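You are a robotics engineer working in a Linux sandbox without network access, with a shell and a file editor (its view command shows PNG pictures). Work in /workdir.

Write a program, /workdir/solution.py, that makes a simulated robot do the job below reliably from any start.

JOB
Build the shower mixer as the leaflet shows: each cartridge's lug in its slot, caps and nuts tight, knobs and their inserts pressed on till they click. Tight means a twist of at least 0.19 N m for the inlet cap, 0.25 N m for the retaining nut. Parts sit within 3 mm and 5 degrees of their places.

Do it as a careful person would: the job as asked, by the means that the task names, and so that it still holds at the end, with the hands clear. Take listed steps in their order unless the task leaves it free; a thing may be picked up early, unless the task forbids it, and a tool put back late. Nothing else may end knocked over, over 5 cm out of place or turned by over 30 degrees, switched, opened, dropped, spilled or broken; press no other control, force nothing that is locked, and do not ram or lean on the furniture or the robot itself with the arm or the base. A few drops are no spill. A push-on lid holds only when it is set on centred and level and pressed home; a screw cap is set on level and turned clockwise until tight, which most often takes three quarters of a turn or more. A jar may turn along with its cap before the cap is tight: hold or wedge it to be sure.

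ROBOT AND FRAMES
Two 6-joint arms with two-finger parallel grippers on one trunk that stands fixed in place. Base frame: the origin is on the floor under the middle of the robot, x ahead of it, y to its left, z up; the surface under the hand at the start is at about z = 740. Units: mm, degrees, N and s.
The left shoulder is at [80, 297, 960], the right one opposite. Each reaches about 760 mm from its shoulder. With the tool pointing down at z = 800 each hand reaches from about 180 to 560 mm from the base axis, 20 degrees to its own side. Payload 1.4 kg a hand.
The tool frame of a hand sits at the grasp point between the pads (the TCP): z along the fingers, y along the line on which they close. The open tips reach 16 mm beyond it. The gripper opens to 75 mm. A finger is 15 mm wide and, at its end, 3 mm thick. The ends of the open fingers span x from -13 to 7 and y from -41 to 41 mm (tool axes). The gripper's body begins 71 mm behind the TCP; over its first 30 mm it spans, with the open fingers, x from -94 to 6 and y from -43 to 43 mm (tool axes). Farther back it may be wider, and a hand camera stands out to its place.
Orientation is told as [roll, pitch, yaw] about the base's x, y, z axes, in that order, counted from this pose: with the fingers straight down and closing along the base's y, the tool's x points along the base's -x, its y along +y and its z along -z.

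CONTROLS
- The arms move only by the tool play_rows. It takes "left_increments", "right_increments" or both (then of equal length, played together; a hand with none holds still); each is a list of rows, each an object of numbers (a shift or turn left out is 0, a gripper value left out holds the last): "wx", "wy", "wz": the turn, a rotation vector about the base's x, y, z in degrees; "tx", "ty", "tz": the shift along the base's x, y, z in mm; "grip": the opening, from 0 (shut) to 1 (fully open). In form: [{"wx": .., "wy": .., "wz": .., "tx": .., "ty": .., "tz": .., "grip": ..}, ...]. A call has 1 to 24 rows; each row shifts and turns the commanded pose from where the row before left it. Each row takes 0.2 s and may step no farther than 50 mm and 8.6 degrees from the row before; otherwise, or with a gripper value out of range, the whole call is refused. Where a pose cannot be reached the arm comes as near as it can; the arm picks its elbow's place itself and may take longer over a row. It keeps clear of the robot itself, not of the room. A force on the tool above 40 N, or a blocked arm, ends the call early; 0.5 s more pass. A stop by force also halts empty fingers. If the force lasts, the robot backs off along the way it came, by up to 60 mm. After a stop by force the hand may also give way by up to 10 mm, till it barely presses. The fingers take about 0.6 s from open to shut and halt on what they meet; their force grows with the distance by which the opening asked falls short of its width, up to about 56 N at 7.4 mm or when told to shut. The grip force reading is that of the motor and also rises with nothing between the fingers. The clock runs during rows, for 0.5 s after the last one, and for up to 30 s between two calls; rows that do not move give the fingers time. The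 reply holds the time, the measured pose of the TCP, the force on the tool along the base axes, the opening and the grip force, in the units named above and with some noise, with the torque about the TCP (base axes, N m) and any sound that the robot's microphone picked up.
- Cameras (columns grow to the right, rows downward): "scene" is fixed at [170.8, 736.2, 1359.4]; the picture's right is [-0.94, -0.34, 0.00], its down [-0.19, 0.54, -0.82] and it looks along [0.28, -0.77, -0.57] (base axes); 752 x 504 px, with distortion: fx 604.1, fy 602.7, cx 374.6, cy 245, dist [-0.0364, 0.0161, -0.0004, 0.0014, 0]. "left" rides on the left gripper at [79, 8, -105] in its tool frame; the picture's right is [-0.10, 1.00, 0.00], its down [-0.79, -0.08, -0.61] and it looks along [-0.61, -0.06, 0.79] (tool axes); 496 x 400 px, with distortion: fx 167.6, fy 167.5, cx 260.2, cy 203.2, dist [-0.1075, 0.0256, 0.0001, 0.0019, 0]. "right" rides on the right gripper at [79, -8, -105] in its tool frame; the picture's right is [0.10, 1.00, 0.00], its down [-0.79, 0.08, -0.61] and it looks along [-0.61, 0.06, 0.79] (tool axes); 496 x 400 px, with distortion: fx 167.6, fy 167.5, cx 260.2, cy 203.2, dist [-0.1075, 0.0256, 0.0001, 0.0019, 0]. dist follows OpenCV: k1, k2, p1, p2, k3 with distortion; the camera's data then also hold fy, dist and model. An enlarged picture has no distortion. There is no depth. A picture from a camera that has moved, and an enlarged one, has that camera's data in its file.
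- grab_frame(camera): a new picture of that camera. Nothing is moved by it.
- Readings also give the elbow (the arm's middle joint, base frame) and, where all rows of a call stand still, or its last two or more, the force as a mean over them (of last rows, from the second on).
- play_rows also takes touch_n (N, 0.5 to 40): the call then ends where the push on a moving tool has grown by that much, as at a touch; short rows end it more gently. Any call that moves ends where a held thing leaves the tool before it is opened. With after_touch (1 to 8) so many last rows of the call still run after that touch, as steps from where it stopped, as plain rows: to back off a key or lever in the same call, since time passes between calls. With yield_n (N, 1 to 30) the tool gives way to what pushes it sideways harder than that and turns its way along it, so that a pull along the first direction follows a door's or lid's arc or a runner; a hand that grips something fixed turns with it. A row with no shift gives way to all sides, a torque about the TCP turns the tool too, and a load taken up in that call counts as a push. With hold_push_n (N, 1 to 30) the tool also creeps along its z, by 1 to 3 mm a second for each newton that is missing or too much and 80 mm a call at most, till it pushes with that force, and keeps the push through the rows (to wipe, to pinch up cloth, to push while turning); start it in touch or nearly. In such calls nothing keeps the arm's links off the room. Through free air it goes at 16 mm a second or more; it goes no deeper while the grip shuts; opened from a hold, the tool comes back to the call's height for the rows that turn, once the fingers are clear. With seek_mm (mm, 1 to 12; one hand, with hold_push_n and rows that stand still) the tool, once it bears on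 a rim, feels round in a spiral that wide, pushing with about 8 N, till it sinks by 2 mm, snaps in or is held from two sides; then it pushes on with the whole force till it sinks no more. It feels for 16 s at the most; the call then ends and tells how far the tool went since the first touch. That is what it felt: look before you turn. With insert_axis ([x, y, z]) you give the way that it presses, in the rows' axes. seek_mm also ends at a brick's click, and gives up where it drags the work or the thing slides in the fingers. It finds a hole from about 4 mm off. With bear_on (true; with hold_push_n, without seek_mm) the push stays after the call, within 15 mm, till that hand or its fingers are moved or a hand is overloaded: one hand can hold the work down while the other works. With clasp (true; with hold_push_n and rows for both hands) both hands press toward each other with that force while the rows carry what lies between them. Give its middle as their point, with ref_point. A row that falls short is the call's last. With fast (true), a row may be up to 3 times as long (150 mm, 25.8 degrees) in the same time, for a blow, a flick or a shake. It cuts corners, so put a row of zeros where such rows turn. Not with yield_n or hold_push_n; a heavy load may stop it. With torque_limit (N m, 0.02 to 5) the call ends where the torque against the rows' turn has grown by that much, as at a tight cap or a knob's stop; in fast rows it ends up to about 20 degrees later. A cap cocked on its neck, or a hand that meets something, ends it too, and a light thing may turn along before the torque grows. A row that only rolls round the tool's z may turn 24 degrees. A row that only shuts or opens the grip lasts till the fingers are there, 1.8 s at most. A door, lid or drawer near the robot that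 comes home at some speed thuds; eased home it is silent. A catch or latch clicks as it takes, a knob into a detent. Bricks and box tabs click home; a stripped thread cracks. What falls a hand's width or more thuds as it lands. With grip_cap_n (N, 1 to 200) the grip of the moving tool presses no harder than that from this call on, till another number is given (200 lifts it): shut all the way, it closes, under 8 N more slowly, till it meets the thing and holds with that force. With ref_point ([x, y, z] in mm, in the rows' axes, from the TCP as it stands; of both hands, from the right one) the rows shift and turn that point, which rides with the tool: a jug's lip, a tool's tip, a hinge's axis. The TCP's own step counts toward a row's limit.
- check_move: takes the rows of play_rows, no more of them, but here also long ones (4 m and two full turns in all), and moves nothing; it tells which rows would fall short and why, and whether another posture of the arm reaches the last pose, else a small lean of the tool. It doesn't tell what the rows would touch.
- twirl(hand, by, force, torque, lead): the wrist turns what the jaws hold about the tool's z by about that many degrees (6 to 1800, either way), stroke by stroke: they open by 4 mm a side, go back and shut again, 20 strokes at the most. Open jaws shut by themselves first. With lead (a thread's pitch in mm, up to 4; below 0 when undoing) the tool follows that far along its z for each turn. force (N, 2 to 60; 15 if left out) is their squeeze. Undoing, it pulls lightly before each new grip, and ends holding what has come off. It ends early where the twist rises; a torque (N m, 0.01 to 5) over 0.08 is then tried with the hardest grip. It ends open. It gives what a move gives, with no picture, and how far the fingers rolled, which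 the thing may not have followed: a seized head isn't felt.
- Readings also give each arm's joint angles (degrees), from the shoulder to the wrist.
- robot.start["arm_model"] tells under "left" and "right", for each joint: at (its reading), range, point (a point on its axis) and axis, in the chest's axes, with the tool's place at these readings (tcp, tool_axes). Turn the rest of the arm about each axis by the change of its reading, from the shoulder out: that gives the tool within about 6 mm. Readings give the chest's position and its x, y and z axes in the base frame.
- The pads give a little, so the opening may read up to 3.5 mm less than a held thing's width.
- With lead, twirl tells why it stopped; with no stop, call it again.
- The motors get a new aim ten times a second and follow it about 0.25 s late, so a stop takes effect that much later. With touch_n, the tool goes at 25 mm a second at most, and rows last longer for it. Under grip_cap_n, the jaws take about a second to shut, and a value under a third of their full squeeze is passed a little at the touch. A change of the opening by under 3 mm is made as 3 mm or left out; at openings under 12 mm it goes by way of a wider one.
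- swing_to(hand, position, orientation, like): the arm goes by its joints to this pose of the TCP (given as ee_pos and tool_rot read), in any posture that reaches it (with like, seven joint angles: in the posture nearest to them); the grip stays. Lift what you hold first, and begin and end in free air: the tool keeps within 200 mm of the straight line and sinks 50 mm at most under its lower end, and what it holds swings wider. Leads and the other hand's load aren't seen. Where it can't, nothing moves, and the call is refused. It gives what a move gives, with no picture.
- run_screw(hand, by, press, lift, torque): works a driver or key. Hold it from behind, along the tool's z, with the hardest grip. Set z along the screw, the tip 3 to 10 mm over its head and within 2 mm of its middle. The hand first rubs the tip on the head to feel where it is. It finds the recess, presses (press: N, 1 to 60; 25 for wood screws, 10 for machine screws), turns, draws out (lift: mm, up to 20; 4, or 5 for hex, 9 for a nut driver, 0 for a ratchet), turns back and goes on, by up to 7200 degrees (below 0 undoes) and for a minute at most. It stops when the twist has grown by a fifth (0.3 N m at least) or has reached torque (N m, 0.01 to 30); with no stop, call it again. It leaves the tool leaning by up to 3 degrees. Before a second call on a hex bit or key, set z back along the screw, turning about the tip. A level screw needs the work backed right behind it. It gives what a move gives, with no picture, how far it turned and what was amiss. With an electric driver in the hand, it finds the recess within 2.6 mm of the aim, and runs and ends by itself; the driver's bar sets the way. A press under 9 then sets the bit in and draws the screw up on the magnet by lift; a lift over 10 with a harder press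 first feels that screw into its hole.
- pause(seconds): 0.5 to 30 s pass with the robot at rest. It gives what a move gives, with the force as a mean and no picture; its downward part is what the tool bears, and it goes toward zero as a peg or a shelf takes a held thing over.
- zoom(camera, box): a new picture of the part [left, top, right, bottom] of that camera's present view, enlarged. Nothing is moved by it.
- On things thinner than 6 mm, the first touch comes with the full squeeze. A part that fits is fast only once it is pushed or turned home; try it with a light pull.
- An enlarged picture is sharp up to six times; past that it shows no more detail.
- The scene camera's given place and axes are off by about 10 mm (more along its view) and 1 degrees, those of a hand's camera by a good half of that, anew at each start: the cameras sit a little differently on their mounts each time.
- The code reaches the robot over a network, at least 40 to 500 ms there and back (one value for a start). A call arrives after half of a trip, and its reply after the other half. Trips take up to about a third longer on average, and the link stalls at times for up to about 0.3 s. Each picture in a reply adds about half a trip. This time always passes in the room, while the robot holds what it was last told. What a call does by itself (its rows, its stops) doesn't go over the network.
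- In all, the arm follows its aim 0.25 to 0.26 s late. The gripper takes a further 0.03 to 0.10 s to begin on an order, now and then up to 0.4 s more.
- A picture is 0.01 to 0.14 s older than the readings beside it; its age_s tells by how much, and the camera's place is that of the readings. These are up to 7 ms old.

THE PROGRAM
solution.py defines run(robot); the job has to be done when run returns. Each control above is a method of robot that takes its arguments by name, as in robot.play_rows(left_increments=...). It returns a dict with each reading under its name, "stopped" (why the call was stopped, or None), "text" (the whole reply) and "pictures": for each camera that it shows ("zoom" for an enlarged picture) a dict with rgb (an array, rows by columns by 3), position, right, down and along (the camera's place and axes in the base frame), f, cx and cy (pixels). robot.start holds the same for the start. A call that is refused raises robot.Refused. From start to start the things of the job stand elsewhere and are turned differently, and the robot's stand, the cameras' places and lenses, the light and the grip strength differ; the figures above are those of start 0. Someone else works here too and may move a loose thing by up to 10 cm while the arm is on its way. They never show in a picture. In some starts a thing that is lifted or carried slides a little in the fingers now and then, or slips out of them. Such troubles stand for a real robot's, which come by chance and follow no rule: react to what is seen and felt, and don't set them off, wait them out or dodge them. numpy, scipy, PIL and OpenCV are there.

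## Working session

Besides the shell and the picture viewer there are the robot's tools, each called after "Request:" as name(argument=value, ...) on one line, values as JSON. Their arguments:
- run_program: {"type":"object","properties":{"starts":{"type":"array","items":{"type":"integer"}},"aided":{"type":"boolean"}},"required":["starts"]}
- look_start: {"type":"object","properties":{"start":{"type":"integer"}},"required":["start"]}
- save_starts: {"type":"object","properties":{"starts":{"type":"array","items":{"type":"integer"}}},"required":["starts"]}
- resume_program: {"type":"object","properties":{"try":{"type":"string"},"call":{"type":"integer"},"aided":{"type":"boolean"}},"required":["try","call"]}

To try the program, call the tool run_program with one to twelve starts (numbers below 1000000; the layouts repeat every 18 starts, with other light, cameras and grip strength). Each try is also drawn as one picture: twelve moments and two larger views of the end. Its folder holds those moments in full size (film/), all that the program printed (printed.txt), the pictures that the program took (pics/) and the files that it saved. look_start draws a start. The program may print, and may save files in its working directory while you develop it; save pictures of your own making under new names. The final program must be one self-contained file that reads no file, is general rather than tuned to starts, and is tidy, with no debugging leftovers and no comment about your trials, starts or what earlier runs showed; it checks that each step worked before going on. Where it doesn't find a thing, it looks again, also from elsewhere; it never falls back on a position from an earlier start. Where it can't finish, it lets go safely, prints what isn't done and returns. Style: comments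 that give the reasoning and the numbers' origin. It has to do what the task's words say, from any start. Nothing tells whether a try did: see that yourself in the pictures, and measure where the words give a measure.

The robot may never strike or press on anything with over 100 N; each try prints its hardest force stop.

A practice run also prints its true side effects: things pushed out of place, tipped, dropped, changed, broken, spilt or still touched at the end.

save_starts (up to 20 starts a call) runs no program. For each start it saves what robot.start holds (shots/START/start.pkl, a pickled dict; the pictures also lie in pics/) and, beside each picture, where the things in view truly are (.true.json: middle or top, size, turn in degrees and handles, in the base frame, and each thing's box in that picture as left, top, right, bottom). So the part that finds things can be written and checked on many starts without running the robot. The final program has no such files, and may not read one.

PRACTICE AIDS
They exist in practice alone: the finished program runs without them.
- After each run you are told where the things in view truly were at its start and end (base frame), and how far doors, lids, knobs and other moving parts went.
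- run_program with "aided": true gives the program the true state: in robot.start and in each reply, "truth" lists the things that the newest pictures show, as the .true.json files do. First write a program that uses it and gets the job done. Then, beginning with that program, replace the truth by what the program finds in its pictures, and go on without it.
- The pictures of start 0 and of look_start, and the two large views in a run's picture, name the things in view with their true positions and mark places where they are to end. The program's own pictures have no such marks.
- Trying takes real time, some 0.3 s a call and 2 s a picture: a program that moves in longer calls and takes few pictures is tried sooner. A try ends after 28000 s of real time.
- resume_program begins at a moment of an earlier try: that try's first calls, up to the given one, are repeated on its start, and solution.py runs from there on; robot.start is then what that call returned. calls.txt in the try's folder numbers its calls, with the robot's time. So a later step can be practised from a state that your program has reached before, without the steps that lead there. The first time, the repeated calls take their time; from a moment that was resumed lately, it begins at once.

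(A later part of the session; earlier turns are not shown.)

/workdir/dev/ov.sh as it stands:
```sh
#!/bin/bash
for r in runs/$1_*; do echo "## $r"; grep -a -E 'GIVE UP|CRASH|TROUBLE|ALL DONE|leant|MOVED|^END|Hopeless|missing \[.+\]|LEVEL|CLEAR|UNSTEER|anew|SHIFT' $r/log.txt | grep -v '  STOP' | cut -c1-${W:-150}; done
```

Request:
run_program(starts=[92,79,75,68,69,71,60])

```text
start 92: the program ran to its end; ended at 2547 s after 1696 calls; force stops 0; side effects: none; picture: runs/083_start92/film.png
truly, at the start (base frame, mm): check valve middle [383.0, -52.0, 748.0], turned 134.0 degrees; inlet filter middle [517.0, -127.0, 747.0], turned 18.0 degrees; check valve middle [350.0, 176.0, 748.0], turned 57.0 degrees; inlet filter middle [520.0, -239.0, 747.0], turned -59.0 degrees; thermostatic cartridge middle [395.0, 220.0, 780.0], turned 21.0 degrees; trim sleeve middle [476.0, 272.0, 761.0], turned 0.0 degrees; diverter cartridge middle [637.0, -74.0, 774.0], turned 73.0 degrees; trim sleeve middle [604.0, -161.0, 761.0], turned -96.0 degrees; temperature stop ring middle [384.0, 340.0, 745.0], turned -174.0 degrees; face plate middle [453.0, 51.0, 744.0], turned -87.0 degrees; inlet cap middle [637.0, 87.0, 750.0], turned -122.0 degrees; inlet cap middle [369.0, -100.0, 750.0], turned 26.0 degrees; retaining nut middle [583.0, 232.0, 746.0], turned -156.0 degrees; temperature knob middle [336.0, 259.0, 756.0], turned -166.0 degrees; knob insert middle [394.0, 279.0, 748.0], turned 153.0 degrees; retaining nut middle [355.0, -208.0, 746.0], turned -148.0 degrees
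truly, at the end (base frame, mm): check valve middle [569.0, -54.0, 774.0], turned 127.0 degrees; inlet filter middle [570.0, 133.0, 788.0], turned 52.0 degrees; check valve middle [570.0, 134.0, 774.0], turned 55.0 degrees; inlet filter middle [570.0, -54.0, 788.0], turned -35.0 degrees; thermostatic cartridge middle [568.0, 77.0, 806.0], turned -88.0 degrees; trim sleeve middle [571.0, 77.0, 809.0], turned -20.0 degrees; trim sleeve middle [571.0, 3.0, 809.0], turned -79.0 degrees; temperature stop ring middle [570.0, 77.0, 816.0], turned 157.0 degrees; face plate middle [571.0, 40.0, 818.0], turned -91.0 degrees; inlet cap middle [570.0, 134.0, 799.0], turned -133.0 degrees; inlet cap middle [570.0, -54.0, 799.0], turned 20.0 degrees; retaining nut middle [570.0, 77.0, 804.0], turned -174.0 degrees; temperature knob middle [570.0, 77.0, 847.0], turned 179.0 degrees; knob insert middle [570.0, 77.0, 864.0], turned 133.0 degrees; retaining nut middle [570.0, 3.0, 804.0], turned -134.0 degrees; flow knob middle [570.0, 3.0, 844.0], turned 110.0 degrees

start 79: the program ran to its end; ended at 2892 s after 1665 calls; force stops 0; side effects: none; picture: runs/083_start79/film.png
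truly, at the start (base frame, mm): check valve middle [307.0, 104.0, 748.0], turned 169.0 degrees; inlet filter middle [267.0, -23.0, 747.0], turned -123.0 degrees; check valve middle [491.0, 198.0, 748.0], turned 50.0 degrees; inlet filter middle [589.0, -147.0, 747.0], turned 56.0 degrees; thermostatic cartridge middle [388.0, 207.0, 780.0], turned -49.0 degrees; trim sleeve middle [317.0, 200.0, 761.0], turned -169.0 degrees; diverter cartridge middle [423.0, -130.0, 774.0], turned -119.0 degrees; trim sleeve middle [360.0, -318.0, 761.0], turned -3.0 degrees; temperature stop ring middle [470.0, 142.0, 745.0], turned 33.0 degrees; face plate middle [392.0, 40.0, 744.0], turned -92.0 degrees; inlet cap middle [541.0, -189.0, 750.0], turned 109.0 degrees; inlet cap middle [354.0, -124.0, 750.0], turned 120.0 degrees; retaining nut middle [661.0, 276.0, 746.0], turned 89.0 degrees; temperature knob middle [573.0, 227.0, 756.0], turned 154.0 degrees; knob insert middle [454.0, 249.0, 748.0], turned -106.0 degrees; retaining nut middle [406.0, -195.0, 746.0], turned 169.0 degrees
truly, at the end (base frame, mm): check valve middle [520.0, -104.0, 774.0], turned 133.0 degrees; inlet filter middle [520.0, 84.0, 788.0], turned -91.0 degrees; check valve middle [520.0, 84.0, 774.0], turned 47.0 degrees; thermostatic cartridge middle [518.0, 27.0, 806.0], turned -87.0 degrees; trim sleeve middle [521.0, 27.0, 809.0], turned -154.0 degrees; diverter cartridge middle [518.0, -47.0, 812.0], turned -89.0 degrees; trim sleeve middle [520.0, -47.0, 809.0], turned 29.0 degrees; temperature stop ring middle [519.0, 27.0, 816.0], turned 51.0 degrees; face plate middle [522.0, -10.0, 818.0], turned -91.0 degrees; inlet cap middle [520.0, -104.0, 799.0], turned 120.0 degrees; inlet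 cap middle [520.0, 84.0, 799.0], turned 150.0 degrees; retaining nut middle [520.0, 27.0, 804.0], turned 28.0 degrees; temperature knob middle [520.0, 27.0, 847.0], turned 133.0 degrees; knob insert middle [520.0, 27.0, 864.0], turned -129.0 degrees; retaining nut middle [520.0, -47.0, 804.0], turned 171.0 degrees; flow knob middle [520.0, -47.0, 844.0], turned -174.0 degrees

start 75: the program ran to its end; ended at 2706 s after 1957 calls; force stops 0; side effects: none; picture: runs/083_start75/film.png
truly, at the start (base frame, mm): check valve middle [625.0, 294.0, 748.0], turned 44.0 degrees; inlet filter middle [327.0, 3.0, 747.0], turned 143.0 degrees; check valve middle [632.0, 13.0, 748.0], turned 25.0 degrees; inlet filter middle [475.0, 257.0, 747.0], turned -87.0 degrees; thermostatic cartridge middle [494.0, 44.0, 780.0], turned 130.0 degrees; trim sleeve middle [556.0, 251.0, 761.0], turned 29.0 degrees; diverter cartridge middle [677.0, -209.0, 774.0], turned -166.0 degrees; trim sleeve middle [541.0, -267.0, 761.0], turned -92.0 degrees; temperature stop ring middle [622.0, 216.0, 745.0], turned 93.0 degrees; face plate middle [412.0, 40.0, 744.0], turned -82.0 degrees; inlet cap middle [488.0, -139.0, 750.0], turned 80.0 degrees; inlet cap middle [368.0, -199.0, 750.0], turned -91.0 degrees; retaining nut middle [482.0, 201.0, 746.0], turned 120.0 degrees; temperature knob middle [414.0, 285.0, 756.0], turned 10.0 degrees; knob insert middle [358.0, 214.0, 748.0], turned -16.0 degrees; retaining nut middle [570.0, -189.0, 746.0], turned -180.0 degrees
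truly, at the end (base frame, mm): inlet filter middle [570.0, -54.0, 788.0], turned 123.0 degrees; inlet filter middle [571.0, 134.0, 788.0], turned -78.0 degrees; thermostatic cartridge middle [568.0, 77.0, 806.0], turned -88.0 degrees; trim sleeve middle [571.0, 77.0, 809.0], turned 9.0 degrees; diverter cartridge middle [568.0, 3.0, 812.0], turned -90.0 degrees; trim sleeve middle [570.0, 4.0, 809.0], turned -64.0 degrees; temperature stop ring middle [570.0, 77.0, 816.0], turned 77.0 degrees; face plate middle [571.0, 40.0, 818.0], turned -91.0 degrees; inlet cap middle [570.0, 134.0, 799.0], turned 108.0 degrees; inlet cap middle [570.0, -54.0, 799.0], turned -81.0 degrees; retaining nut middle [570.0, 77.0, 804.0], turned 107.0 degrees; temperature knob middle [570.0, 77.0, 847.0], turned -12.0 degrees; knob insert middle [570.0, 77.0, 864.0], turned -23.0 degrees; retaining nut middle [570.0, 3.0, 804.0], turned -152.0 degrees; flow knob middle [569.0, 3.0, 844.0], turned -1.0 degrees; knob insert middle [569.0, 3.0, 858.0], turned -6.0 degrees

start 68: the program ran to its end; ended at 2944 s after 1712 calls; force stops 0; side effects: none; picture: runs/083_start68/film.png
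truly, at the start (base frame, mm): check valve middle [312.0, 80.0, 748.0], turned -77.0 degrees; inlet filter middle [422.0, -354.0, 747.0], turned -109.0 degrees; check valve middle [324.0, -40.0, 748.0], turned -64.0 degrees; inlet filter middle [319.0, 18.0, 747.0], turned 93.0 degrees; thermostatic cartridge middle [297.0, 222.0, 780.0], turned -127.0 degrees; trim sleeve middle [496.0, 127.0, 761.0], turned -134.0 degrees; diverter cartridge middle [419.0, -299.0, 774.0], turned 151.0 degrees; trim sleeve middle [530.0, -255.0, 761.0], turned -96.0 degrees; temperature stop ring middle [658.0, 214.0, 745.0], turned 74.0 degrees; face plate middle [402.0, -58.0, 744.0], turned -93.0 degrees; inlet cap middle [323.0, -131.0, 750.0], turned -33.0 degrees; inlet cap middle [296.0, -211.0, 750.0], turned 100.0 degrees; retaining nut middle [395.0, 173.0, 746.0], turned 159.0 degrees; temperature knob middle [469.0, 210.0, 756.0], turned -63.0 degrees; knob insert middle [316.0, 170.0, 748.0], turned 167.0 degrees; retaining nut middle [564.0, -338.0, 746.0], turned 148.0 degrees
truly, at the end (base frame, mm): check valve middle [520.0, 34.0, 774.0], turned -63.0 degrees; inlet filter middle [521.0, -154.0, 788.0], turned -92.0 degrees; check valve middle [520.0, -154.0, 774.0], turned -94.0 degrees; inlet filter middle [520.0, 34.0, 788.0], turned 117.0 degrees; thermostatic cartridge middle [518.0, -23.0, 806.0], turned -94.0 degrees; trim sleeve middle [521.0, -23.0, 809.0], turned -149.0 degrees; diverter cartridge middle [518.0, -97.0, 812.0], turned -87.0 degrees; trim sleeve middle [521.0, -97.0, 809.0], turned -77.0 degrees; temperature stop ring middle [520.0, -23.0, 816.0], turned 31.0 degrees; face plate middle [520.0, -60.0, 818.0], turned -89.0 degrees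; inlet cap middle [520.0, 34.0, 799.0], turned -3.0 degrees; inlet cap middle [520.0, -154.0, 799.0], turned 70.0 degrees; retaining nut middle [520.0, -23.0, 804.0], turned 141.0 degrees; temperature knob middle [519.0, -23.0, 847.0], turned -87.0 degrees; knob insert middle [519.0, -23.0, 864.0], turned 135.0 degrees; retaining nut middle [520.0, -97.0, 804.0], turned 174.0 degrees

start 69: the program ran to its end; ended at 3131 s after 1804 calls; force stops 0; side effects: none; picture: runs/083_start69/film.png
truly, at the start (base frame, mm): check valve middle [489.0, 306.0, 748.0], turned -24.0 degrees; inlet filter middle [335.0, 277.0, 747.0], turned 165.0 degrees; check valve middle [296.0, -86.0, 748.0], turned 166.0 degrees; inlet filter middle [374.0, 357.0, 747.0], turned 119.0 degrees; thermostatic cartridge middle [432.0, 267.0, 780.0], turned 172.0 degrees; trim sleeve middle [327.0, 221.0, 761.0], turned -108.0 degrees; diverter cartridge middle [548.0, -114.0, 774.0], turned -116.0 degrees; trim sleeve middle [498.0, -196.0, 761.0], turned -41.0 degrees; temperature stop ring middle [596.0, 140.0, 745.0], turned 92.0 degrees; face plate middle [411.0, 33.0, 744.0], turned 97.0 degrees; inlet cap middle [418.0, 210.0, 750.0], turned 153.0 degrees; inlet cap middle [306.0, -8.0, 750.0], turned 67.0 degrees; retaining nut middle [558.0, 275.0, 746.0], turned 110.0 degrees; temperature knob middle [594.0, 356.0, 756.0], turned 67.0 degrees; knob insert middle [464.0, 382.0, 748.0], turned -20.0 degrees; retaining nut middle [304.0, -146.0, 746.0], turned -119.0 degrees
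truly, at the end (base frame, mm): inlet filter middle [520.0, -4.0, 788.0], turned 138.0 degrees; check valve middle [520.0, -4.0, 774.0], turned -172.0 degrees; thermostatic cartridge middle [518.0, 127.0, 806.0], turned -91.0 degrees; trim sleeve middle [521.0, 127.0, 809.0], turned -111.0 degrees; diverter cartridge middle [518.0, 54.0, 812.0], turned -90.0 degrees; trim sleeve middle [520.0, 53.0, 809.0], turned -22.0 degrees; face plate middle [522.0, 90.0, 818.0], turned 89.0 degrees; inlet cap middle [520.0, 184.0, 799.0], turned 154.0 degrees; inlet cap middle [520.0, -4.0, 799.0], turned 95.0 degrees; temperature knob middle [520.0, 127.0, 847.0], turned 40.0 degrees; knob insert middle [520.0, 127.0, 864.0], turned -53.0 degrees; retaining nut middle [520.0, 53.0, 804.0], turned -88.0 degrees; flow knob middle [520.0, 54.0, 844.0], turned 124.0 degrees; knob insert middle [520.0, 54.0, 858.0], turned 166.0 degrees; rose cover middle [320.0, -412.0, 747.0], turned -90.0 degrees; round vent middle [317.0, -322.0, 750.0], turned -90.0 degrees

start 71: the program ran to its end; ended at 2437 s after 1664 calls; force stops 0; side effects: none; picture: runs/083_start71/film.png
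truly, at the start (base frame, mm): check valve middle [474.0, 164.0, 748.0], turned -84.0 degrees; inlet filter middle [314.0, 127.0, 747.0], turned 173.0 degrees; check valve middle [417.0, 227.0, 748.0], turned -139.0 degrees; inlet filter middle [408.0, -297.0, 747.0], turned -84.0 degrees; thermostatic cartridge middle [366.0, 223.0, 780.0], turned 69.0 degrees; trim sleeve middle [515.0, 231.0, 761.0], turned 0.0 degrees; diverter cartridge middle [598.0, -46.0, 774.0], turned 169.0 degrees; trim sleeve middle [461.0, -255.0, 761.0], turned -98.0 degrees; temperature stop ring middle [417.0, 161.0, 745.0], turned -69.0 degrees; face plate middle [403.0, -11.0, 744.0], turned -83.0 degrees; inlet cap middle [324.0, -244.0, 750.0], turned 161.0 degrees; inlet cap middle [313.0, -25.0, 750.0], turned 107.0 degrees; retaining nut middle [642.0, 251.0, 746.0], turned -115.0 degrees; temperature knob middle [305.0, 176.0, 756.0], turned 90.0 degrees; knob insert middle [329.0, 84.0, 748.0], turned -4.0 degrees; retaining nut middle [626.0, -283.0, 746.0], turned -107.0 degrees
truly, at the end (base frame, mm): check valve middle [520.0, -103.0, 774.0], turned -131.0 degrees; inlet filter middle [519.0, 85.0, 788.0], turned 172.0 degrees; check valve middle [520.0, 84.0, 774.0], turned -161.0 degrees; inlet filter middle [520.0, -105.0, 788.0], turned -73.0 degrees; thermostatic cartridge middle [518.0, 27.0, 806.0], turned -90.0 degrees; trim sleeve middle [521.0, 27.0, 809.0], turned -23.0 degrees; diverter cartridge middle [518.0, -47.0, 812.0], turned -88.0 degrees; trim sleeve middle [520.0, -47.0, 809.0], turned -76.0 degrees; temperature stop ring middle [520.0, 27.0, 816.0], turned -81.0 degrees; face plate middle [521.0, -9.0, 818.0], turned -91.0 degrees; inlet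 cap middle [520.0, -104.0, 799.0], turned 173.0 degrees; inlet cap middle [520.0, 84.0, 799.0], turned 143.0 degrees; retaining nut middle [520.0, 27.0, 804.0], turned -125.0 degrees; temperature knob middle [520.0, 27.0, 847.0], turned 64.0 degrees; knob insert middle [520.0, 27.0, 864.0], turned 3.0 degrees; retaining nut middle [520.0, -47.0, 804.0], turned -88.0 degrees

start 60: the program ran to its end; ended at 2816 s after 1924 calls; force stops 0; side effects: none; picture: runs/083_start60/film.png
truly, at the start (base frame, mm): check valve middle [419.0, -130.0, 748.0], turned 81.0 degrees; inlet filter middle [287.0, -150.0, 747.0], turned 173.0 degrees; check valve middle [261.0, 92.0, 748.0], turned 108.0 degrees; inlet filter middle [539.0, 319.0, 747.0], turned -154.0 degrees; thermostatic cartridge middle [453.0, 311.0, 780.0], turned 60.0 degrees; trim sleeve middle [321.0, 190.0, 761.0], turned -178.0 degrees; diverter cartridge middle [584.0, 211.0, 774.0], turned 4.0 degrees; trim sleeve middle [343.0, -182.0, 761.0], turned 97.0 degrees; temperature stop ring middle [310.0, 118.0, 745.0], turned -141.0 degrees; face plate middle [400.0, 90.0, 744.0], turned -90.0 degrees; inlet cap middle [325.0, 40.0, 750.0], turned 8.0 degrees; inlet cap middle [445.0, -184.0, 750.0], turned 4.0 degrees; retaining nut middle [367.0, 375.0, 746.0], turned 116.0 degrees; temperature knob middle [473.0, 375.0, 756.0], turned -109.0 degrees; knob insert middle [346.0, 308.0, 748.0], turned -3.0 degrees; retaining nut middle [320.0, -55.0, 746.0], turned 27.0 degrees
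truly, at the end (base frame, mm): check valve middle [519.0, -4.0, 774.0], turned 75.0 degrees; inlet filter middle [287.0, -150.0, 747.0], turned 173.0 degrees; check valve middle [520.0, 184.0, 774.0], turned 149.0 degrees; thermostatic cartridge middle [518.0, 127.0, 806.0], turned -88.0 degrees; trim sleeve middle [521.0, 127.0, 809.0], turned -170.0 degrees; diverter cartridge middle [518.0, 53.0, 812.0], turned -88.0 degrees; trim sleeve middle [520.0, 53.0, 809.0], turned 129.0 degrees; temperature stop ring middle [520.0, 128.0, 816.0], turned -94.0 degrees; face plate middle [521.0, 89.0, 818.0], turned -90.0 degrees; inlet cap middle [520.0, 184.0, 799.0], turned 40.0 degrees; inlet cap middle [520.0, -4.0, 799.0], turned 20.0 degrees; retaining nut middle [520.0, 127.0, 804.0], turned 78.0 degrees; temperature knob middle [520.0, 127.0, 847.0], turned -155.0 degrees; knob insert middle [520.0, 127.0, 864.0], turned -28.0 degrees; retaining nut middle [520.0, 53.0, 804.0], turned 60.0 degrees; flow knob middle [519.0, 53.0, 844.0], turned 15.0 degrees
```

```bash
cd /workdir && dev/ov.sh 083 2>&1 | cut -c1-220 | head -80
```

```text
## runs/083_start60
  seen anew inlet filter 90 0.48 [-17.71, 235.49, 0.0] -89.07
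MOVED
CLEAR inlet filter [-17.71, 235.49, 0.0]
SHIFT thermostatic cartridge 0 [-67.03, 223.35, 0.0] left 30 0 2.32 -47.76 0.02 [-120.0, -165.0, 0.0] beyond 0
SHIFT inlet filter 90 [-17.71, 235.49, 0.0] left 0 0 -89.07 -5.74 29.55 [-215.0, 270.0, 0.0] beyond 0
  seen anew inlet filter 90 0.46 [63.95, 102.74, 0.0] 60.17
MOVED
CLEAR inlet filter [63.95, 102.74, 0.0]
SHIFT diverter cartridge 0 [65.93, 122.99, 0.0] left 30 0 -9.19 -47.44 0.19 [-75.0, -210.0, 0.0] beyond 0
CLEAR inlet filter [63.95, 102.74, 0.0]
SHIFT inlet filter 90 [-178.65, 334.28, 0.0] left 44 -70 -35.97 -84.67 6.0 [-125.0, 180.0, 0.0] beyond 0
MOVED
SHIFT inlet filter 90 [-183.43, 335.09, 0.0] left 44 -70 -36.56 -84.63 6.11 [-125.0, 180.0, 0.0] beyond 0
MOVED
SHIFT inlet filter 90 [-184.31, 335.07, 0.0] left 44 -70 -36.82 -84.58 6.15 [-125.0, 180.0, 0.0] beyond 0
MOVED
SHIFT inlet filter 90 [-183.99, 336.07, 0.0] left 44 -70 -38.45 -84.55 6.32 [-125.0, 180.0, 0.0] beyond 0
MOVED
SHIFT inlet filter 90 [-180.04, 337.18, 0.0] left 15 0 -36.51 -5.48 29.08 [-215.0, 270.0, 0.0] beyond 0
  seen anew inlet filter 90 0.47 [-281.6, 302.26, 0.0] 9.99
MOVED
SHIFT inlet filter 90 [-281.6, 302.26, 0.0] left -26 70 9.99 0.55 0.16 [-95.0, 210.0, 0.0] beyond 0
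  seen anew inlet filter 90 0.51 [-265.67, 328.4, 0.0] 88.34
MOVED
SHIFT inlet filter 90 [-265.67, 328.4, 0.0] left -26 70 88.34 0.53 0.89 [-95.0, 210.0, 0.0] beyond 0
  seen anew inlet filter 90 0.66 [-122.35, 336.26, 0.0] 149.98
MOVED
SHIFT inlet filter 90 [-122.35, 336.26, 0.0] left 44 -70 -30.02 -84.55 4.81 [-125.0, 180.0, 0.0] beyond 0
  seen anew inlet filter 90 0.52 [-278.45, 326.04, 0.0] 0.1
MOVED
SHIFT inlet filter 90 [-278.45, 326.04, 0.0] left -26 70 0.1 0.49 0.4 [-95.0, 210.0, 0.0] beyond 0
  seen anew inlet filter 90 0.35 [-252.55, 332.33, 0.0] 75.99
MOVED
SHIFT inlet filter 90 [-252.55, 332.33, 0.0] left -26 70 75.99 0.51 0.6 [-95.0, 210.0, 0.0] beyond 0
  seen anew inlet filter 90 0.63 [-141.64, 335.72, 0.0] -31.81
MOVED
SHIFT inlet filter 90 [-141.64, 335.72, 0.0] left 30 0 -31.81 -8.56 27.57 [-185.0, 165.0, 0.0] beyond 0
  seen anew inlet filter 90 0.57 [-279.75, 327.28, 0.0] 0.9
MOVED
CRASH Traceback (most recent call last):
    raise Hopeless(f"the {step.kind.name} could not be picked up")
<run_path>.Hopeless: the inlet filter could not be picked up
GIVE UP inlet filter T 
MOVED
SHIFT temperature stop ring 90 [-245.46, -61.37, 0.0] left 44 -70 -76.82 -79.8 1.29 [-215.0, 0.0, 0.0] beyond 0
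  seen anew temperature stop ring 90 0.35 [-245.6, -67.86, 0.0] -132.39
MOVED
SHIFT temperature stop ring 90 [-245.6, -67.86, 0.0] right 0 0 47.61 1.98 25.95 [-80.0, -225.0, 0.0] beyond 0
  seen anew temperature stop ring 0 0.7 [-245.43, -65.68, 0.0] 0.0
MOVED
ALL DONE 1924 2815.6
## runs/083_start68
ALL DONE 1712 2943.8
## runs/083_start69
TROUBLE the left arm was stopped on its way T 
  seen anew inlet filter 0 0.69 [-41.75, 253.48, 0.0] -0.0
MOVED
SHIFT temperature stop ring 0 [78.38, 49.76, 0.0] left 30 0 -9.28 -48.93 0.51 [-180.0, -120.0, 0.0] beyond 0
TROUBLE the face plate has slipped out of the fingers T 
ALL DONE 1804 3130.4
## runs/083_start71
SHIFT diverter cartridge 0 [80.44, -35.64, 0.0] right 35 0 24.26 45.65 0.64 [-195.0, 0.0, 0.0] beyond 0
SHIFT blue knob insert 0 [66.06, -152.96, 0.0] right 30 0 -12.2 38.95 1.1 [-195.0, -60.0, 0.0] beyond 0
ALL DONE 1664 2437.3
## runs/083_start75
SHIFT check valve 0 [63.16, -27.15, 0.0] right 44 0 13.23 38.76 8.22 [-225.0, -90.0, 0.0] beyond 4
ALL DONE 1957 2706.3
## runs/083_start79
TROUBLE the left arm was stopped on its way T 
CLEAR thermostatic cartridge [-169.54, 242.9, 0.0]
SHIFT trim sleeve 0 [-204.43, 210.06, 0.0] right 30 0 60.69 49.01 0.18 [-225.0, 15.0, 0.0] beyond 0
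SHIFT thermostatic cartridge 90 [-169.54, 242.9, 0.0] left 44 -70 -19.37 -47.32 0.57 [-185.0, 270.0, 0.0] beyond 0
  seen anew thermostatic cartridge 0 0.71 [-167.43, 256.54, 0.0] -0.0
ALL DONE 1665 2891.4
## runs/083_start92
SHIFT diverter cartridge 0 [67.03, -114.99, 0.0] right 38 0 20.02 40.65 1.74 [-195.0, -45.0, 0.0] beyond 0
ALL DONE 1696 2546.9
```

```bash
cd /workdir && grep -n "=== STEP" runs/083_start60/printed.txt | head -30; sed -n 1,110p runs/083_start60/printed.txt | cut -c1-220
```

```text
(no output)
```

```bash
cd /workdir && ls runs/083_start60 | head -40; wc -l runs/083_start60/printed.txt; sed -n 1,120p runs/083_start60/printed.txt | cut -c1-200
```

```text
calls.txt
ck0.pkl
ck1.pkl
ck10.pkl
ck11.pkl
ck12.pkl
ck13.pkl
ck14.pkl
ck15.pkl
ck16.pkl
ck17.pkl
ck2.pkl
ck3.pkl
ck4.pkl
ck5.pkl
ck6.pkl
ck7.pkl
ck8.pkl
ck9.pkl
film
film.png
log.txt
pics
printed.txt
s001.jpg
s002.jpg
s003.jpg
s004.jpg
s005.jpg
s006.jpg
s007.jpg
s008.jpg
s009.jpg
s010.jpg
s011.jpg
s012.jpg
s013.jpg
s014.jpg
s015.jpg
s016.jpg
0 runs/083_start60/printed.txt
```

```bash
cd /workdir && cat src/06_bench.py
```

```text
# ---------------------------------------------------------------------------------------------
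# The bench: what stands where, and how the hands get about between it.
# ---------------------------------------------------------------------------------------------

# The left hand's views of its half of the table: TCP, yaw, lean, and the tiles (x, x, y, y) that
# are enlarged, each to about two pixels a millimetre. The last view sees behind the body.
VIEWS = [((-215, 165, 200), -8, 18, [(-280, -130, -25, 170), (-280, -130, 145, 335),
                                     (-160, -25, -25, 170), (-160, -25, 145, 335)]),
         ((-90, 225, 190), -5, 28, [(-60, 60, 130, 335), (30, 160, 130, 335)]),
         ((35, 70, 190), -45, 26, [(45, 115, -35, 150)])]
LEANS = (30, 25, 35, 20, 38, 41, 15, 44, 47, 50)    # at 50 degrees the camera is as low as the tips
# The tool's yaws that are tried, from straight out: to hold a standing part, and a fallen one.
ASIDE = [0] + [way * yaw for yaw in (7, 14, 20, 26, 34, 45, 60, 75) for way in (-1, 1)]
AROUND = np.array([0, -20, 20, -40, 40, -60, 60, -80, 80, -100, 100])
TRUNK = Shape().box((-200, -450, 0), (160, 450, 852))     # base frame; the arms will not enter it
CRUISE = 95         # what travels stays this high: over the tallest part, wherever that is put

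# A way to take a part somewhere. first, last: the tool's yaws at both ends. turn: how much further
# it leans at the end. beyond: see grasp_pose. strain: see Bench.strain; infinite if there is none.
Move = namedtuple("Move", "strain part hand lean first last turn beyond", defaults=[0, 0])
NO_SHIFT = (None, None, np.inf)     # what plan_shift gives when it finds no move and no spot


def grasp_pose(foot, hold, yaw, lean, beyond=0):
    """The tool with its lowest corner `hold` above a part's foot and just short of its axis.

    `beyond` slides it further ahead, along the fingers' ends.
    """
    axes = tool_axes(yaw, lean)
    short = np.copysign(np.clip(1.7 / np.tan(np.radians(abs(lean) + 0.1)), 3, 7), lean)
    corner = foot + hold * EZ - short * rot(yaw * EZ)[:, 0]
    return Pose(corner - axes @ (TIP_EDGES[int(lean < 0)] + beyond * EX), axes)


def resting_pose(hull, spot, axes):
    """The tool's pose at which what it holds (`hull`, in the tool's frame) rests on a spot."""
    hull = hull @ axes.T
    lowest = min(hull[:, 2].min(), (TIP_EDGES @ axes.T)[:, 2].min() - 2)
    return Pose(spot - np.r_[hull[:, :2].mean(0), lowest], axes)


def room_for(balls, tool, obstacles):
    """The least gap between the hand and the obstacles."""
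    return (obstacles.distance(tool(balls[:, :3])) - balls[:, 3]).min()


class Bench:
    """The two hands, and what is known of the things on the table."""

    def __init__(self, robot):
        self.hands = [Hand(robot, side) for side in ("left", "right")]
        self.loose, self.fitted = [], []
        self.unfinished = []    # the part that is on the mixer but not yet home, if there is one
        self.mistaken = []      # what looked like a part, but where no hand could take it
        self.unseen = self.missing()    # the kinds of parts that have not shown yet: they stand
        self.leaflet = Pose(110 * EX)
        self.busy = None        # the one hand that is not parked

    def mixer(self):
        return body_shape().add(shape_of(self.fitted))

    def scenery(self):
        """What stands fixed, and may hide loose parts."""
        return self.mixer().add(LEAFLET, self.leaflet).add(HIGH_TABLE)

    def obstacles(self, but=()):
        return self.scenery().add(shape_of(part for part in self.loose if part not in but))

    # Getting about.

    def nearer_hand(self, point):
        return min(self.hands, key=lambda hand: np.linalg.norm(point - hand.stand(FOOT[hand.side])))

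    def use(self, hand):
        """One hand works at a time; the other waits beside the robot."""
        if self.busy not in (None, hand):
            self.park(self.busy)
        self.busy = hand

    def park(self, hand):
        self.travel(hand, Pose(hand.stand((290, hand.outward * 380, 1010)), tool_axes(0, 20)))
        self.busy = None

    def travel(self, hand, goal):
        """Goes straight up, across at the least height that clears everything, and down."""
        self.use(hand)
        balls, start = hand_balls(hand.width), hand.tool
        obstacles = self.obstacles().add(shape_of(self.unfinished))
        if hand.load:
            points = hand.held(hand.load.kind.hull)
            balls = np.vstack([balls, np.c_[points, np.zeros(len(points))]])

        def raised(pose, height):
            lowest = (pose(balls[:, :3])[:, 2] - balls[:, 3]).min()
            return hand.within_reach(pose.shifted(max(0, height - lowest) * EZ))

        for height in range(CRUISE, 260, 15):
            goals = [raised(start, height), raised(goal, height)]
            way = hand.route(goals)[len(hand.route(goals[:1])) - 1:]
            way += [a.moved(a.twist_to(b) / 2) for a, b in zip(way, way[1:])]
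            if min(room_for(balls, pose, obstacles) for pose in way) > 12:
                break
        hand.go(*goals, goal)

    def rise(self, hand, by):
        hand.slide(hand.within_reach(hand.tool.shifted(by * EZ)), step=8)

    # Looking.

    def fix(self, hand, points=WHOLE_BODY, cover=None):
        """Corrects the hand's errors by a look at the mixer. Gives the picture."""
        doubt = hand.doubt
        for tries, more_doubt in ((1, 0), (3, 0.05), (5, 0.5)):
            points = points if tries == 1 else WHOLE_BODY
            hand.doubt = hand.doubt + more_doubt * hand.first_doubt()
            picture = hand.look(points)
            fit = hand.sight(picture, self.mixer(), Pose(), points.mean(0), 0.0, tries, cover)
            log(' fix', hand.side, fit.support, fit.count, fit.twist)  #D
            if fit.support > SURE and fit.count > 100:
                hand.learn(fit)
                return picture
            snap(picture, [(self.mixer(), fit.pose)], 'POOR FIX')  #D
        hand.doubt = doubt
        raise Trouble("the mixer was not seen where it should be")

    def get_ready(self):
        """Finds each camera's place on its hand, and the mixer."""
        for hand in self.hands:
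            hand.go(Pose((290, hand.outward * 380, 270), tool_axes(0, 20)))
        for hand in self.hands:
            self.use(hand)
            for y, yaw in ((120, -8), (190, -25), (60, 5)):
                hand.stand, hand.errors = Pose((0, 0, -740)), np.zeros(24)
                hand.doubt = hand.first_doubt()
                hand.go(Pose((255, hand.outward * y, 265), tool_axes(hand.outward * yaw, 32)))
                if hand.find_camera() > 0.6 and find_body(hand):
                    break
            else:
                raise Hopeless("the mixer's body was not found")
            yield hand

    def scan(self, hand, shift=(0, 0, 0)):
        """Pictures of the hand's half of the table."""
        mirror, pictures = np.array([1, hand.outward, 1]), []
        hand.open(FULL_WIDTH)
        for p, yaw, lean, tiles in VIEWS:
            view = Pose((p + np.array(shift)) * mirror, tool_axes(hand.outward * yaw, lean))
            self.travel(hand, hand.within_reach(self.off_the_robot(hand, view)))
            with suppress(Trouble):     # what earlier looks taught is good enough to search by
                self.fix(hand)
            pictures += [hand.look(corners_of((x0, y0, 15), (x1, y1, 15)) * mirror)
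                         for x0, x1, y0, y1 in tiles]
        grid = np.mgrid[-270:100:8, -330:330:8, 0:1].reshape(3, -1).T.astype(float)
        grid = grid[BOARD.distance(grid) > 2]
        tints = [view.tints_at(grid[view.shows(grid)]) for view in pictures[:4]]
        hand.wood = hand.wood + np.median(np.vstack(tints), axis=0)
        for picture in pictures:
            picture.wood = hand.wood
            stash(picture, hand, 'scan')  #D
        return pictures

    @staticmethod
    def off_the_robot(hand, pose):
        """The pose, pushed out as far as keeps the hand's camera off its own shoulder."""
        gap = np.linalg.norm((pose.p - hand.stand(FOOT[hand.side]))[:2])
        return pose.shifted(-max(0, 265 - gap) * hand.inward(pose.p))

    def missing(self):
        """The kinds of the parts that are neither fitted nor known to be on the table."""
        kinds = [step.kind for step in STEPS]
        for part in self.loose + self.fitted + [hand.load for hand in self.hands if hand.load]:
            kinds.remove(part.kind.proper)
        return kinds

    def dropped(self):
        """The kinds of the missing parts that may lie any way up."""
        return list(Counter(self.missing()) - Counter(self.unseen))

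    def note(self, part):
        """Counts a part that has been found as loose."""
        if part.kind in self.unseen and part.kind not in self.dropped():
            self.unseen.remove(part.kind)
        self.loose.append(part)

    def take_stock(self, pictures):
        found = identify(pictures, self.missing(), self.loose, self.scenery(),
                         self.dropped(), self.mistaken)
        for part in found:
            self.note(part)
        log('found', [(p.kind.name, p.kind.tilt, round(float(p.sure), 2), p.pose.p.round().tolist()) for p in found], 'missing', [k.name for k in self.missing()])  #D

    def look_for(self, kind):
        """Goes over the whole table again, each time from other places, till a lost part shows."""
        for shift in ((0, 0, 0), (30, -45, 25), (-20, 40, -15)):
            for hand in sorted(self.hands, key=lambda hand: hand is not self.busy):
                self.take_stock(self.scan(hand, shift))
                if kind not in self.missing():
                    return
        if not any(part.kind.proper is kind for part in self.loose):
            raise Hopeless(f"no {kind.name} was found")

    def vantage(self, hand, part, yaw):
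        """A pose from which a loose part shows: the way the hand will come, or else steeper."""
        foot, heading = part.pose.p, hand.heading(part.pose.p)
        poses = [grasp_pose(foot - 50 * rot(yaw * EZ)[:, 0], 115, yaw, 30)]
        poses += [grasp_pose(foot, height, heading + turn, 22)
                  for height in (150, 210) for turn in (0, 30, -30)]
        poses = [hand.within_reach(self.off_the_robot(hand, pose)) for pose in poses]
        balls, obstacles = hand_balls(hand.width), self.obstacles()
        return max(poses, key=lambda pose: (
            room_for(balls, pose, obstacles) > 15,
            min(share_shown(hand.view_from(pose), part, self.obstacles([part])), 0.85)))

    def has_stayed(self, picture, part):
        """Whether a loose part is still about where it was. None if this picture cannot tell."""
        cover = self.obstacles([part])
        if not in_view(picture, part, cover):
            return None
        sure, pose = rate(picture, part, cover, 4)
        if sure <= SURE - 0.08: log('  gone?', part.kind.name, sure, part.pose.p)  #D
        if sure > SURE - 0.08:
            part.pose = pose
            return True
        return False

    def review(self, hand, around):
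        """Checks the loose parts near a point and follows up any that someone has moved.

        Tells whether all are where they were.
        """
        if hand.view_from(hand.tool).shows(np.linspace(-100 * EY, 100 * EY) + 50 * EZ).mean() > 0.6:
            self.fix(hand, cover=shape_of(self.loose, edges=False))
        picture = hand.look(around + corners_of((-110, -115, 10), (90, 115, 30)))
        stash(picture, hand, 'review')  #D
        gone = [part for part in self.loose if self.has_stayed(picture, part) is False]
        if not gone and not self.missing():
            return True
        # The small parts are told apart only in finer pictures.
        closer = [hand.look(around + corners_of((x - 55, y - 55, 0), (x + 55, y + 55, 25)))
                  for x, y in ((0, 0), (-55, -60), (-55, 60), (45, -60), (45, 60))]
        gone = [part for part in gone if not any(self.has_stayed(view, part) for view in closer)]
        stayed = [part for part in self.loose if part not in gone]
        wanted = self.missing() + [part.kind.proper for part in gone]
        dropped = self.dropped() + [part.kind.proper for part in gone if part.kind.tilt]
        found = identify([picture] + closer, wanted, stayed, self.scenery(), dropped, self.mistaken)
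        for view in closer: stash(view, hand, 'closer')  #D
        for new in found:
            twins = [part for part in gone if part.kind.proper is new.kind.proper]
            log('  seen anew', new.kind.name, new.kind.tilt, new.sure, new.pose.p, yaw_of(new.pose))  #D
            snap(max([picture] + closer, key=lambda v: v.detail(new.pose.p) * v.shows(new.pose.p[None], 30)[0]), [(new.kind.shape, new.pose)], 'anew %d %.2f' % (new.kind.tilt, new.sure))  #D
            if twins:
                gone.remove(twins[0])
                self.loose.remove(twins[0])
            self.note(new)
        return not found

    # Choosing how to stand the hand.

    @staticmethod
    def strain(hand, tool, balls, obstacles):
        """How awkward a pose is: tight, near the end of the reach, or with the wrist twisted."""
        q = hand.angles_for(tool)
        if not hand.reaches(q):
            return np.inf
        room = min(room_for(balls, tool, obstacles),
                   room_for(balls, arm_chain(hand.side, q)[2], TRUNK))
        if room < 1.5:
            return np.inf
        return (6 * np.exp(-room / 4) + 2 * np.exp((ELBOW_STRAIGHT + 24 - q[2]) / 10)
                + (q[4] / 30) ** 2 + (q[5] / 50) ** 2)

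    def best_yaw(self, hand, lean, kind, pose, obstacles, beyond):
        """The least strain with which the hand holds such a part at a pose, and at what yaw."""
        heading, balls = hand.heading(pose.p), hand_balls(kind.opening)
        if not hand.reaches(hand.angles_for(grasp_pose(pose.p, kind.hold, heading, lean, beyond))):
            return np.inf, heading
        best = (np.inf, heading)
        for aside in ASIDE if kind.round else [wrap(2 * (yaw_of(pose) - heading)) / 2]:
            tool = grasp_pose(pose.p, kind.hold, heading + aside, lean, beyond)
            best = min(best, (self.strain(hand, tool, balls, obstacles), heading + aside))
            if best[0] < 0.7:
                break
        return best

    def plan_move(self, part, goal, but=(), beyond=0):
        """The easiest way for one hand to take a part to a pose. A part stays upright, so the
        hand leans the same at both ends."""
        obstacles = self.obstacles([part, *but])
        best = Move(np.inf, part, None, 0, 0, 0)
        for lean, hand in itertools.product(LEANS, self.hands):
            strain, yaws = ((lean - 30) / 10) ** 2 + beyond / 2, []
            for pose in (part.pose, goal):
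                if strain < best.strain:
                    more, yaw = self.best_yaw(hand, lean, part.kind, pose, obstacles, beyond)
                    strain, yaws = strain + more, yaws + [yaw]
            if strain < best.strain:
                best = Move(strain, part, hand, lean, *yaws, beyond=beyond)
        return best

    def plan_shift(self, part, goal=None, away=None):
        """A move to a free spot in front of the body, from where the goal is within easy reach."""
        obstacles, kind = self.obstacles([part]), part.kind
        spots = np.mgrid[-225:-70:15, -270:271:15, 0:1].reshape(3, -1).T.astype(float)
        ends = [y * EY for y in (-90, -45, 0, 45, 90)] if kind is PLATE else [np.zeros(3)]
        free = np.min([obstacles.distance(spots + end + 5 * EZ) for end in ends], axis=0)
        free -= 40 if kind is PLATE else kind.radius
        between = np.mean([hand.stand((400, 0, 740)) for hand in self.hands], axis=0)
        merit = np.minimum(free, 35) - np.linalg.norm(spots - between, axis=1) / 10
        merit[(free < 12) | (np.linalg.norm(spots - part.pose.p, axis=1) < 50)] = -np.inf
        if away is not None:
            merit[np.linalg.norm(spots - away, axis=1) < 160] = -np.inf
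        best = NO_SHIFT
        for _ in range(5):
            spot = spots[merit.argmax()]
            if merit.max() == -np.inf or best[2] < 6:
                break
            merit[np.linalg.norm(spots - spot, axis=1) < 45] = -np.inf
            move = self.plan_move(part, Pose(spot))
            if move.strain > 5 and kind is not PLATE:
                # Just behind the body, the fingers clear it only if they pinch with their corners.
                move = min(move, self.plan_move(part, Pose(spot), beyond=4), key=lambda m: m.strain)
            strain = move.strain
            if goal and strain < np.inf:
                strain += self.plan_move(Part(kind, Pose(spot)), goal, [part]).strain
            if strain < best[2]:
                best = (move, spot, strain)
        return best

    def plan_righting(self, part):
        """A move, and the spot where it ends, that brings a fallen part nearer to standing.

        Near the table the hand can lean from 36 degrees back to 44 ahead. That tips a part by
        nearly a quarter turn, and it falls the rest of the way by itself. A lying part needs less
        than one that is upside down. Where the hand cannot take it at either end of that swing,
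        it is first brought to where it can.
        """
        kind, obstacles = part.kind, self.obstacles([part])
        # Leaning back brings the far edge of the gripper's body to about 20 mm over the table.
        edge = [(-94, y, -71, 12) for y in range(-40, 41, 20)]
        balls = np.vstack([hand_balls(kind.opening), edge])
        back, ahead = {57: (-15, 35), 90: (-26, 44), 180: (-36, 44)}[kind.tilt]

        def strain(hand, tool, balls=balls):
            if not hand.reaches(hand.angles_for(tool.shifted(CRUISE * EZ))):
                return np.inf
            return self.strain(hand, tool, balls, obstacles)

        # Each way to take it: the hand's yaw, and the lean at which the part can then be tipped.
        picks = []
        for hand in self.hands:
            if kind.round:
                ways = itertools.product(hand.heading(part.pose.p) + AROUND, (back, ahead))
            else:
                ways = (yaw_of(part.pose), back), (wrap(yaw_of(part.pose) + 180), ahead)
            for (yaw, tipping), lean in itertools.product(ways, (None, 30, 15, 0)):
                lean = tipping if lean is None else lean
                tool = grasp_pose(part.pose.p, kind.hold, yaw, lean)
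                penalty = 25 if lean != tipping else 10 if lean < -30 else 0
                picks.append((strain(hand, tool) + penalty, hand, tool, lean, tipping))
        spots = self.free_spots(part, 15)
        best = (Move(np.inf, part, None, 0, 0, 0), None)
        for here, hand, tool, lean, tipping in sorted(picks, key=lambda pick: pick[0])[:5]:
            end = back + ahead - lean if lean == tipping else lean
            hull = (tool.inverse() @ part.pose)(kind.hull)
            laden = np.vstack([balls, np.c_[hull, np.full(len(hull), 6)]])
            for spot, aside in itertools.product(spots, AROUND):
                if here >= best[0].strain - 3:
                    break
                last = hand.heading(spot) + aside
                total = here + strain(hand, resting_pose(hull, spot, tool_axes(last, end)), laden)
                if total < best[0].strain and (lean != tipping or kind.round):
                    # It has to be taken again from there, to be tipped (further).
                    total += min(strain(hand, grasp_pose(spot, 3, last, tipping)),
                                 25 if lean == tipping else np.inf)
                if total < best[0].strain:
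                    best = (Move(total, part, hand, lean, yaw_of(tool), last, end - lean), spot)
        return best

    def plan_levelling(self, hand, spot, axes):
        """A spot, and axes for the tool, that make up for a part's having swung in the fingers."""
        hull, balls = hand.held(hand.load.kind.hull), hand_balls(hand.load.kind.opening)
        level = axes @ hand.first_held.R @ hand.held.R.T
        for other in [spot] + self.free_spots(hand.load, 15):
            turned = rot((hand.heading(other) - hand.heading(spot)) * EZ) @ level
            if self.strain(hand, resting_pose(hull, other, turned), balls, self.obstacles()) < 8:
                return other, turned
        return spot, axes

    def free_spots(self, part, count):
        """Spots in front of the body with room for a part, far apart, the roomiest first."""
        spots = np.mgrid[-215:-70:15, -270:271:15, 0:1].reshape(3, -1).T.astype(float)
        free = self.obstacles([part]).distance(spots + 5 * EZ) - part.kind.proper.radius
        chosen = []
        for spot in spots[np.argsort(-free)][:np.sum(free > 12)]:
            if all(np.linalg.norm(spot - other) > 35 for other in chosen):
                chosen.append(spot)
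        return chosen[:count]

    def plan_turning(self, part):
        """The hand, its lean and the yaws that give the longest easy stroke round a part."""
        balls, obstacles, best = hand_balls(part.kind.opening), self.obstacles(), (-np.inf,)
        for lean, hand in itertools.product(LEANS, self.hands):
            yaws = [hand.heading(part.pose.p)] * 2
            for end, step in enumerate((5, -5)):
                for yaw in yaws[end] + step * np.arange(11):
                    tool = grasp_pose(part.pose.p, part.kind.hold, yaw, lean)
                    if self.strain(hand, tool, balls, obstacles) > 6:
                        break
                    yaws[end] = yaw
            merit = yaws[0] - yaws[1] - 1.5 * abs(lean - 30) + (hand is self.busy)
            if yaws[0] > yaws[1] and merit > best[0]:
                best = (merit, hand, lean, *yaws)
        if len(best) == 1:
            raise Trouble(f"no hand has room to turn the {part.kind.name}")
        return best[1:]
```

```bash
cd /workdir && sed -n 1,130p runs/083_start60/log.txt | cut -c1-260 | grep -v "^ fix" 
```

```text
camera 0.75 [-0.31, -7.56, 3.86, 0.1, -0.06, -0.08]
body 2.29 [516.0, 84.0, 0.0] 0.72
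camera 0.76 [11.91, 0.19, -9.87, 0.75, -0.7, -0.08]
body 2.1 [510.59, 65.39, 0.0] 0.66
leaflet 36.92 [113.0, 60.0, 0.0] -0.0
found [('face plate', 0, 0.65, [-120.0, -1.0, 0.0]), ('thermostatic cartridge', 0, 0.75, [-66.0, 223.0, 0.0]), ('diverter cartridge', 0, 0.73, [66.0, 123.0, 0.0]), ('trim sleeve', 0, 0.68, [-199.0, 99.0, 0.0]), ('trim sleeve', 0, 0.68, [-181.0, -273.0, 0.0]), 
=== STEP 0 check valve call 49 time 58.5 cpu 23.51
PICK check valve [-260.3, 6.05, 0.0] left 30 -70.56 -13.43 1.1
 see check valve 0.78 [-0.44, -8.88, 1.54, -0.5, -0.31, 0.0]
    [s1]
 see check valve 0.77 [-0.6, -0.27, 0.59, -0.16, -0.09, -0.03]
    [s2]
   steered 4 [0.17, 0.62, -2.27] 0.44
   steered 4 [1.08, -0.04, -0.33] 1.75
 stage 11 [0.99, -0.31, 0.2] [0.11, -0.64, 0.76, 1.44, 0.47, -0.31]
   steered 0 [0.04, 0.3, -0.55] 1.55
 stage 8 [0.2, 0.1, -0.08] [0.31, -0.54, 0.68, 1.57, 0.43, -0.36]
 shut 14.8 26.3
 hold 0.74 0.74 [0.73, 0.0, -0.65, 0.0, -0.01, -0.0] 14.8
 hold 0.74 0.74 [0.04, -0.13, 0.16, 0.01, -0.0, -0.0] 14.8
    [s3]
   steered 8 [-1.76, 0.72, -2.3] 0.37
 hold 0.74 0.74 [-0.19, 0.03, 0.29, -0.0, -0.0, 0.0] 14.8
    [s4]
 hover [1.2, -0.46, 0.0] 8.29 0.18
   steered 1 [-1.01, 0.61, -1.25] 0.28
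 hold 0.74 0.74 [-0.01, 0.02, 0.02, 0.0, -0.0, -0.0] 14.8
    [s5]
 hover [0.52, -0.28, 0.0] 7.34 0.1
   steered 0 [-0.94, 0.41, -1.34] 0.2
 swept [0.4, 0.37, 48.97] [-0.03, 1.49, 0.29, -0.7, -0.03, -0.08] T 
 SET check valve 0 [0.57, 0.34, -3.79] beyond -2.86 [-2.5, 0.6, 3.2] 0.88 T 
 WIG [0.34, 0.62, -3.8] beyond -2.99 [-1.5, 0.3, 3.3] 0.98 T 
 dropped 0.0
 depth 0.18 [0.0, 94.0, 26.0] T 
=== STEP 1 check valve call 99 time 146.4 cpu 26.13
PICK check valve [-101.69, -221.03, 0.0] right 30 23.38 31.29 0.67
 see check valve 0.78 [-3.93, -0.81, 3.36, -0.32, -0.25, -0.08]
    [s6]
 see check valve 0.78 [-0.9, -0.05, -0.23, -0.21, -0.11, -0.02]
    [s7]
   steered 2 [-0.15, -0.5, -1.04] 0.34
   steered 3 [-0.12, -0.34, -0.39] 1.11
 stage 11 [-0.81, -0.38, -0.12] [-0.44, 0.07, 0.42, -0.63, 1.14, 0.13]
 shut 14.6 28.1
 hold 0.72 0.72 [0.15, -0.03, 0.29, 0.01, -0.01, -0.01] 14.6
 hold 0.64 0.64 [0.27, -0.06, -0.37, 0.01, -0.01, -0.0] 14.6
    [s8]
   steered 7 [-0.84, -0.43, -1.26] 0.44
 hold 0.67 0.67 [0.34, -0.02, -0.53, 0.0, -0.0, -0.0] 14.6
    [s9]
 hover [0.3, -0.32, 0.0] 7.72 0.44
   steered 1 [-0.21, -0.11, -1.38] 0.54
 swept [-1.18, -0.79, 49.32] [0.03, 1.76, -0.46, -0.34, 0.34, -0.03] T 
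 SET check valve 0 [-1.04, -0.53, -2.82] beyond -2.95 [-1.4, -1.0, 1.4] 1.0 T 
 WIG [-0.9, -1.09, -2.99] beyond -3.02 [-0.5, -0.4, 3.2] 0.86 T 
 dropped 21.0
 depth 0.15 [0.0, -94.0, 25.5] T 
=== STEP 2 inlet filter call 142 time 211.2 cpu 28.44
PICK inlet filter [19.96, 229.8, 0.0] left 30 9.46 -14.09 1.29
 see inlet filter 0.67 [-2.1, 1.5, 2.16, 0.51, -0.79, 0.01]
    [s10]
 see inlet filter 0.73 [0.89, 0.59, 0.24, 0.73, -0.5, -0.04]
    [s11]
   steered 2 [0.7, 0.09, -0.24] 0.93
   steered 4 [0.74, -0.03, -0.94] 1.6
 stage 11 [0.3, 0.09, 0.19] [-0.11, 0.29, 1.33, -0.82, 1.24, 0.26]
 shut 14.3 29.8
 hold 0.73 0.73 [-1.74, 0.11, -0.65, 0.02, -0.03, -0.01] 14.3
 hold 0.7 0.7 [-0.01, -0.07, 0.33, 0.01, -0.01, -0.0] 14.3
    [s12]
   steered 7 [-0.95, -0.01, 1.47] 0.62
 hold 0.69 0.69 [-0.23, 0.1, 0.22, -0.0, -0.01, 0.0] 14.3
    [s13]
 hover [1.43, -1.74, 0.0] 4.63 0.68
   steered 2 [0.77, 0.03, 1.68] 0.87
 hold 0.69 0.69 [-0.22, -0.06, 0.4, 0.0, -0.02, -0.0] 14.3
    [s14]
 hover [0.02, -1.15, 0.0] 4.09 0.92
   steered 3 [-0.02, 0.25, 0.34] 0.67
 hold 0.68 0.68 [0.15, 0.04, -0.31, -0.0, -0.02, 0.0] 14.3
    [s15]
 hover [-0.32, -0.55, 0.0] 6.3 0.62
   steered 3 [-0.48, 0.08, 0.03] 0.49
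 swept [-0.04, 0.76, 49.17] [-0.06, 1.53, 0.23, -0.97, 0.02, 0.04] T 
 SET inlet filter 0 [0.45, 0.53, -2.27] beyond -1.67 [-2.9, 0.2, 2.8] 1.11 T 
 WIG [0.4, 0.86, -2.36] beyond -1.77 [-1.7, -0.4, 4.4] 1.19 T 
 binds 14.3
 dropped 0.0
 depth 0.61 [0.0, 94.0, 43.5] T 
   steered 4 [-0.52, -0.67, 0.28] 0.9
 nudged 9 [2.87, -0.92, 1.66] T 
 depth 0.53 [0.0, 94.0, 41.5] T 
=== STEP 3 inlet filter call 212 time 305.5 cpu 32.16
PICK inlet filter [20.23, 231.02, 0.0] left 30 2.73 -33.42 0.82
  gone? inlet filter 0.02 [20.23, 231.02, 0.0]
  gone? inlet filter 0.02 [20.23, 231.02, 0.0]
 see inlet filter 0.0 [-8.66, -14.32, -2.38, -0.25, 0.46, -0.11]
    [s16]
  seen anew inlet filter 90 0.48 [-17.71, 235.49, 0.0] -89.07
    [s17]
MOVED
```

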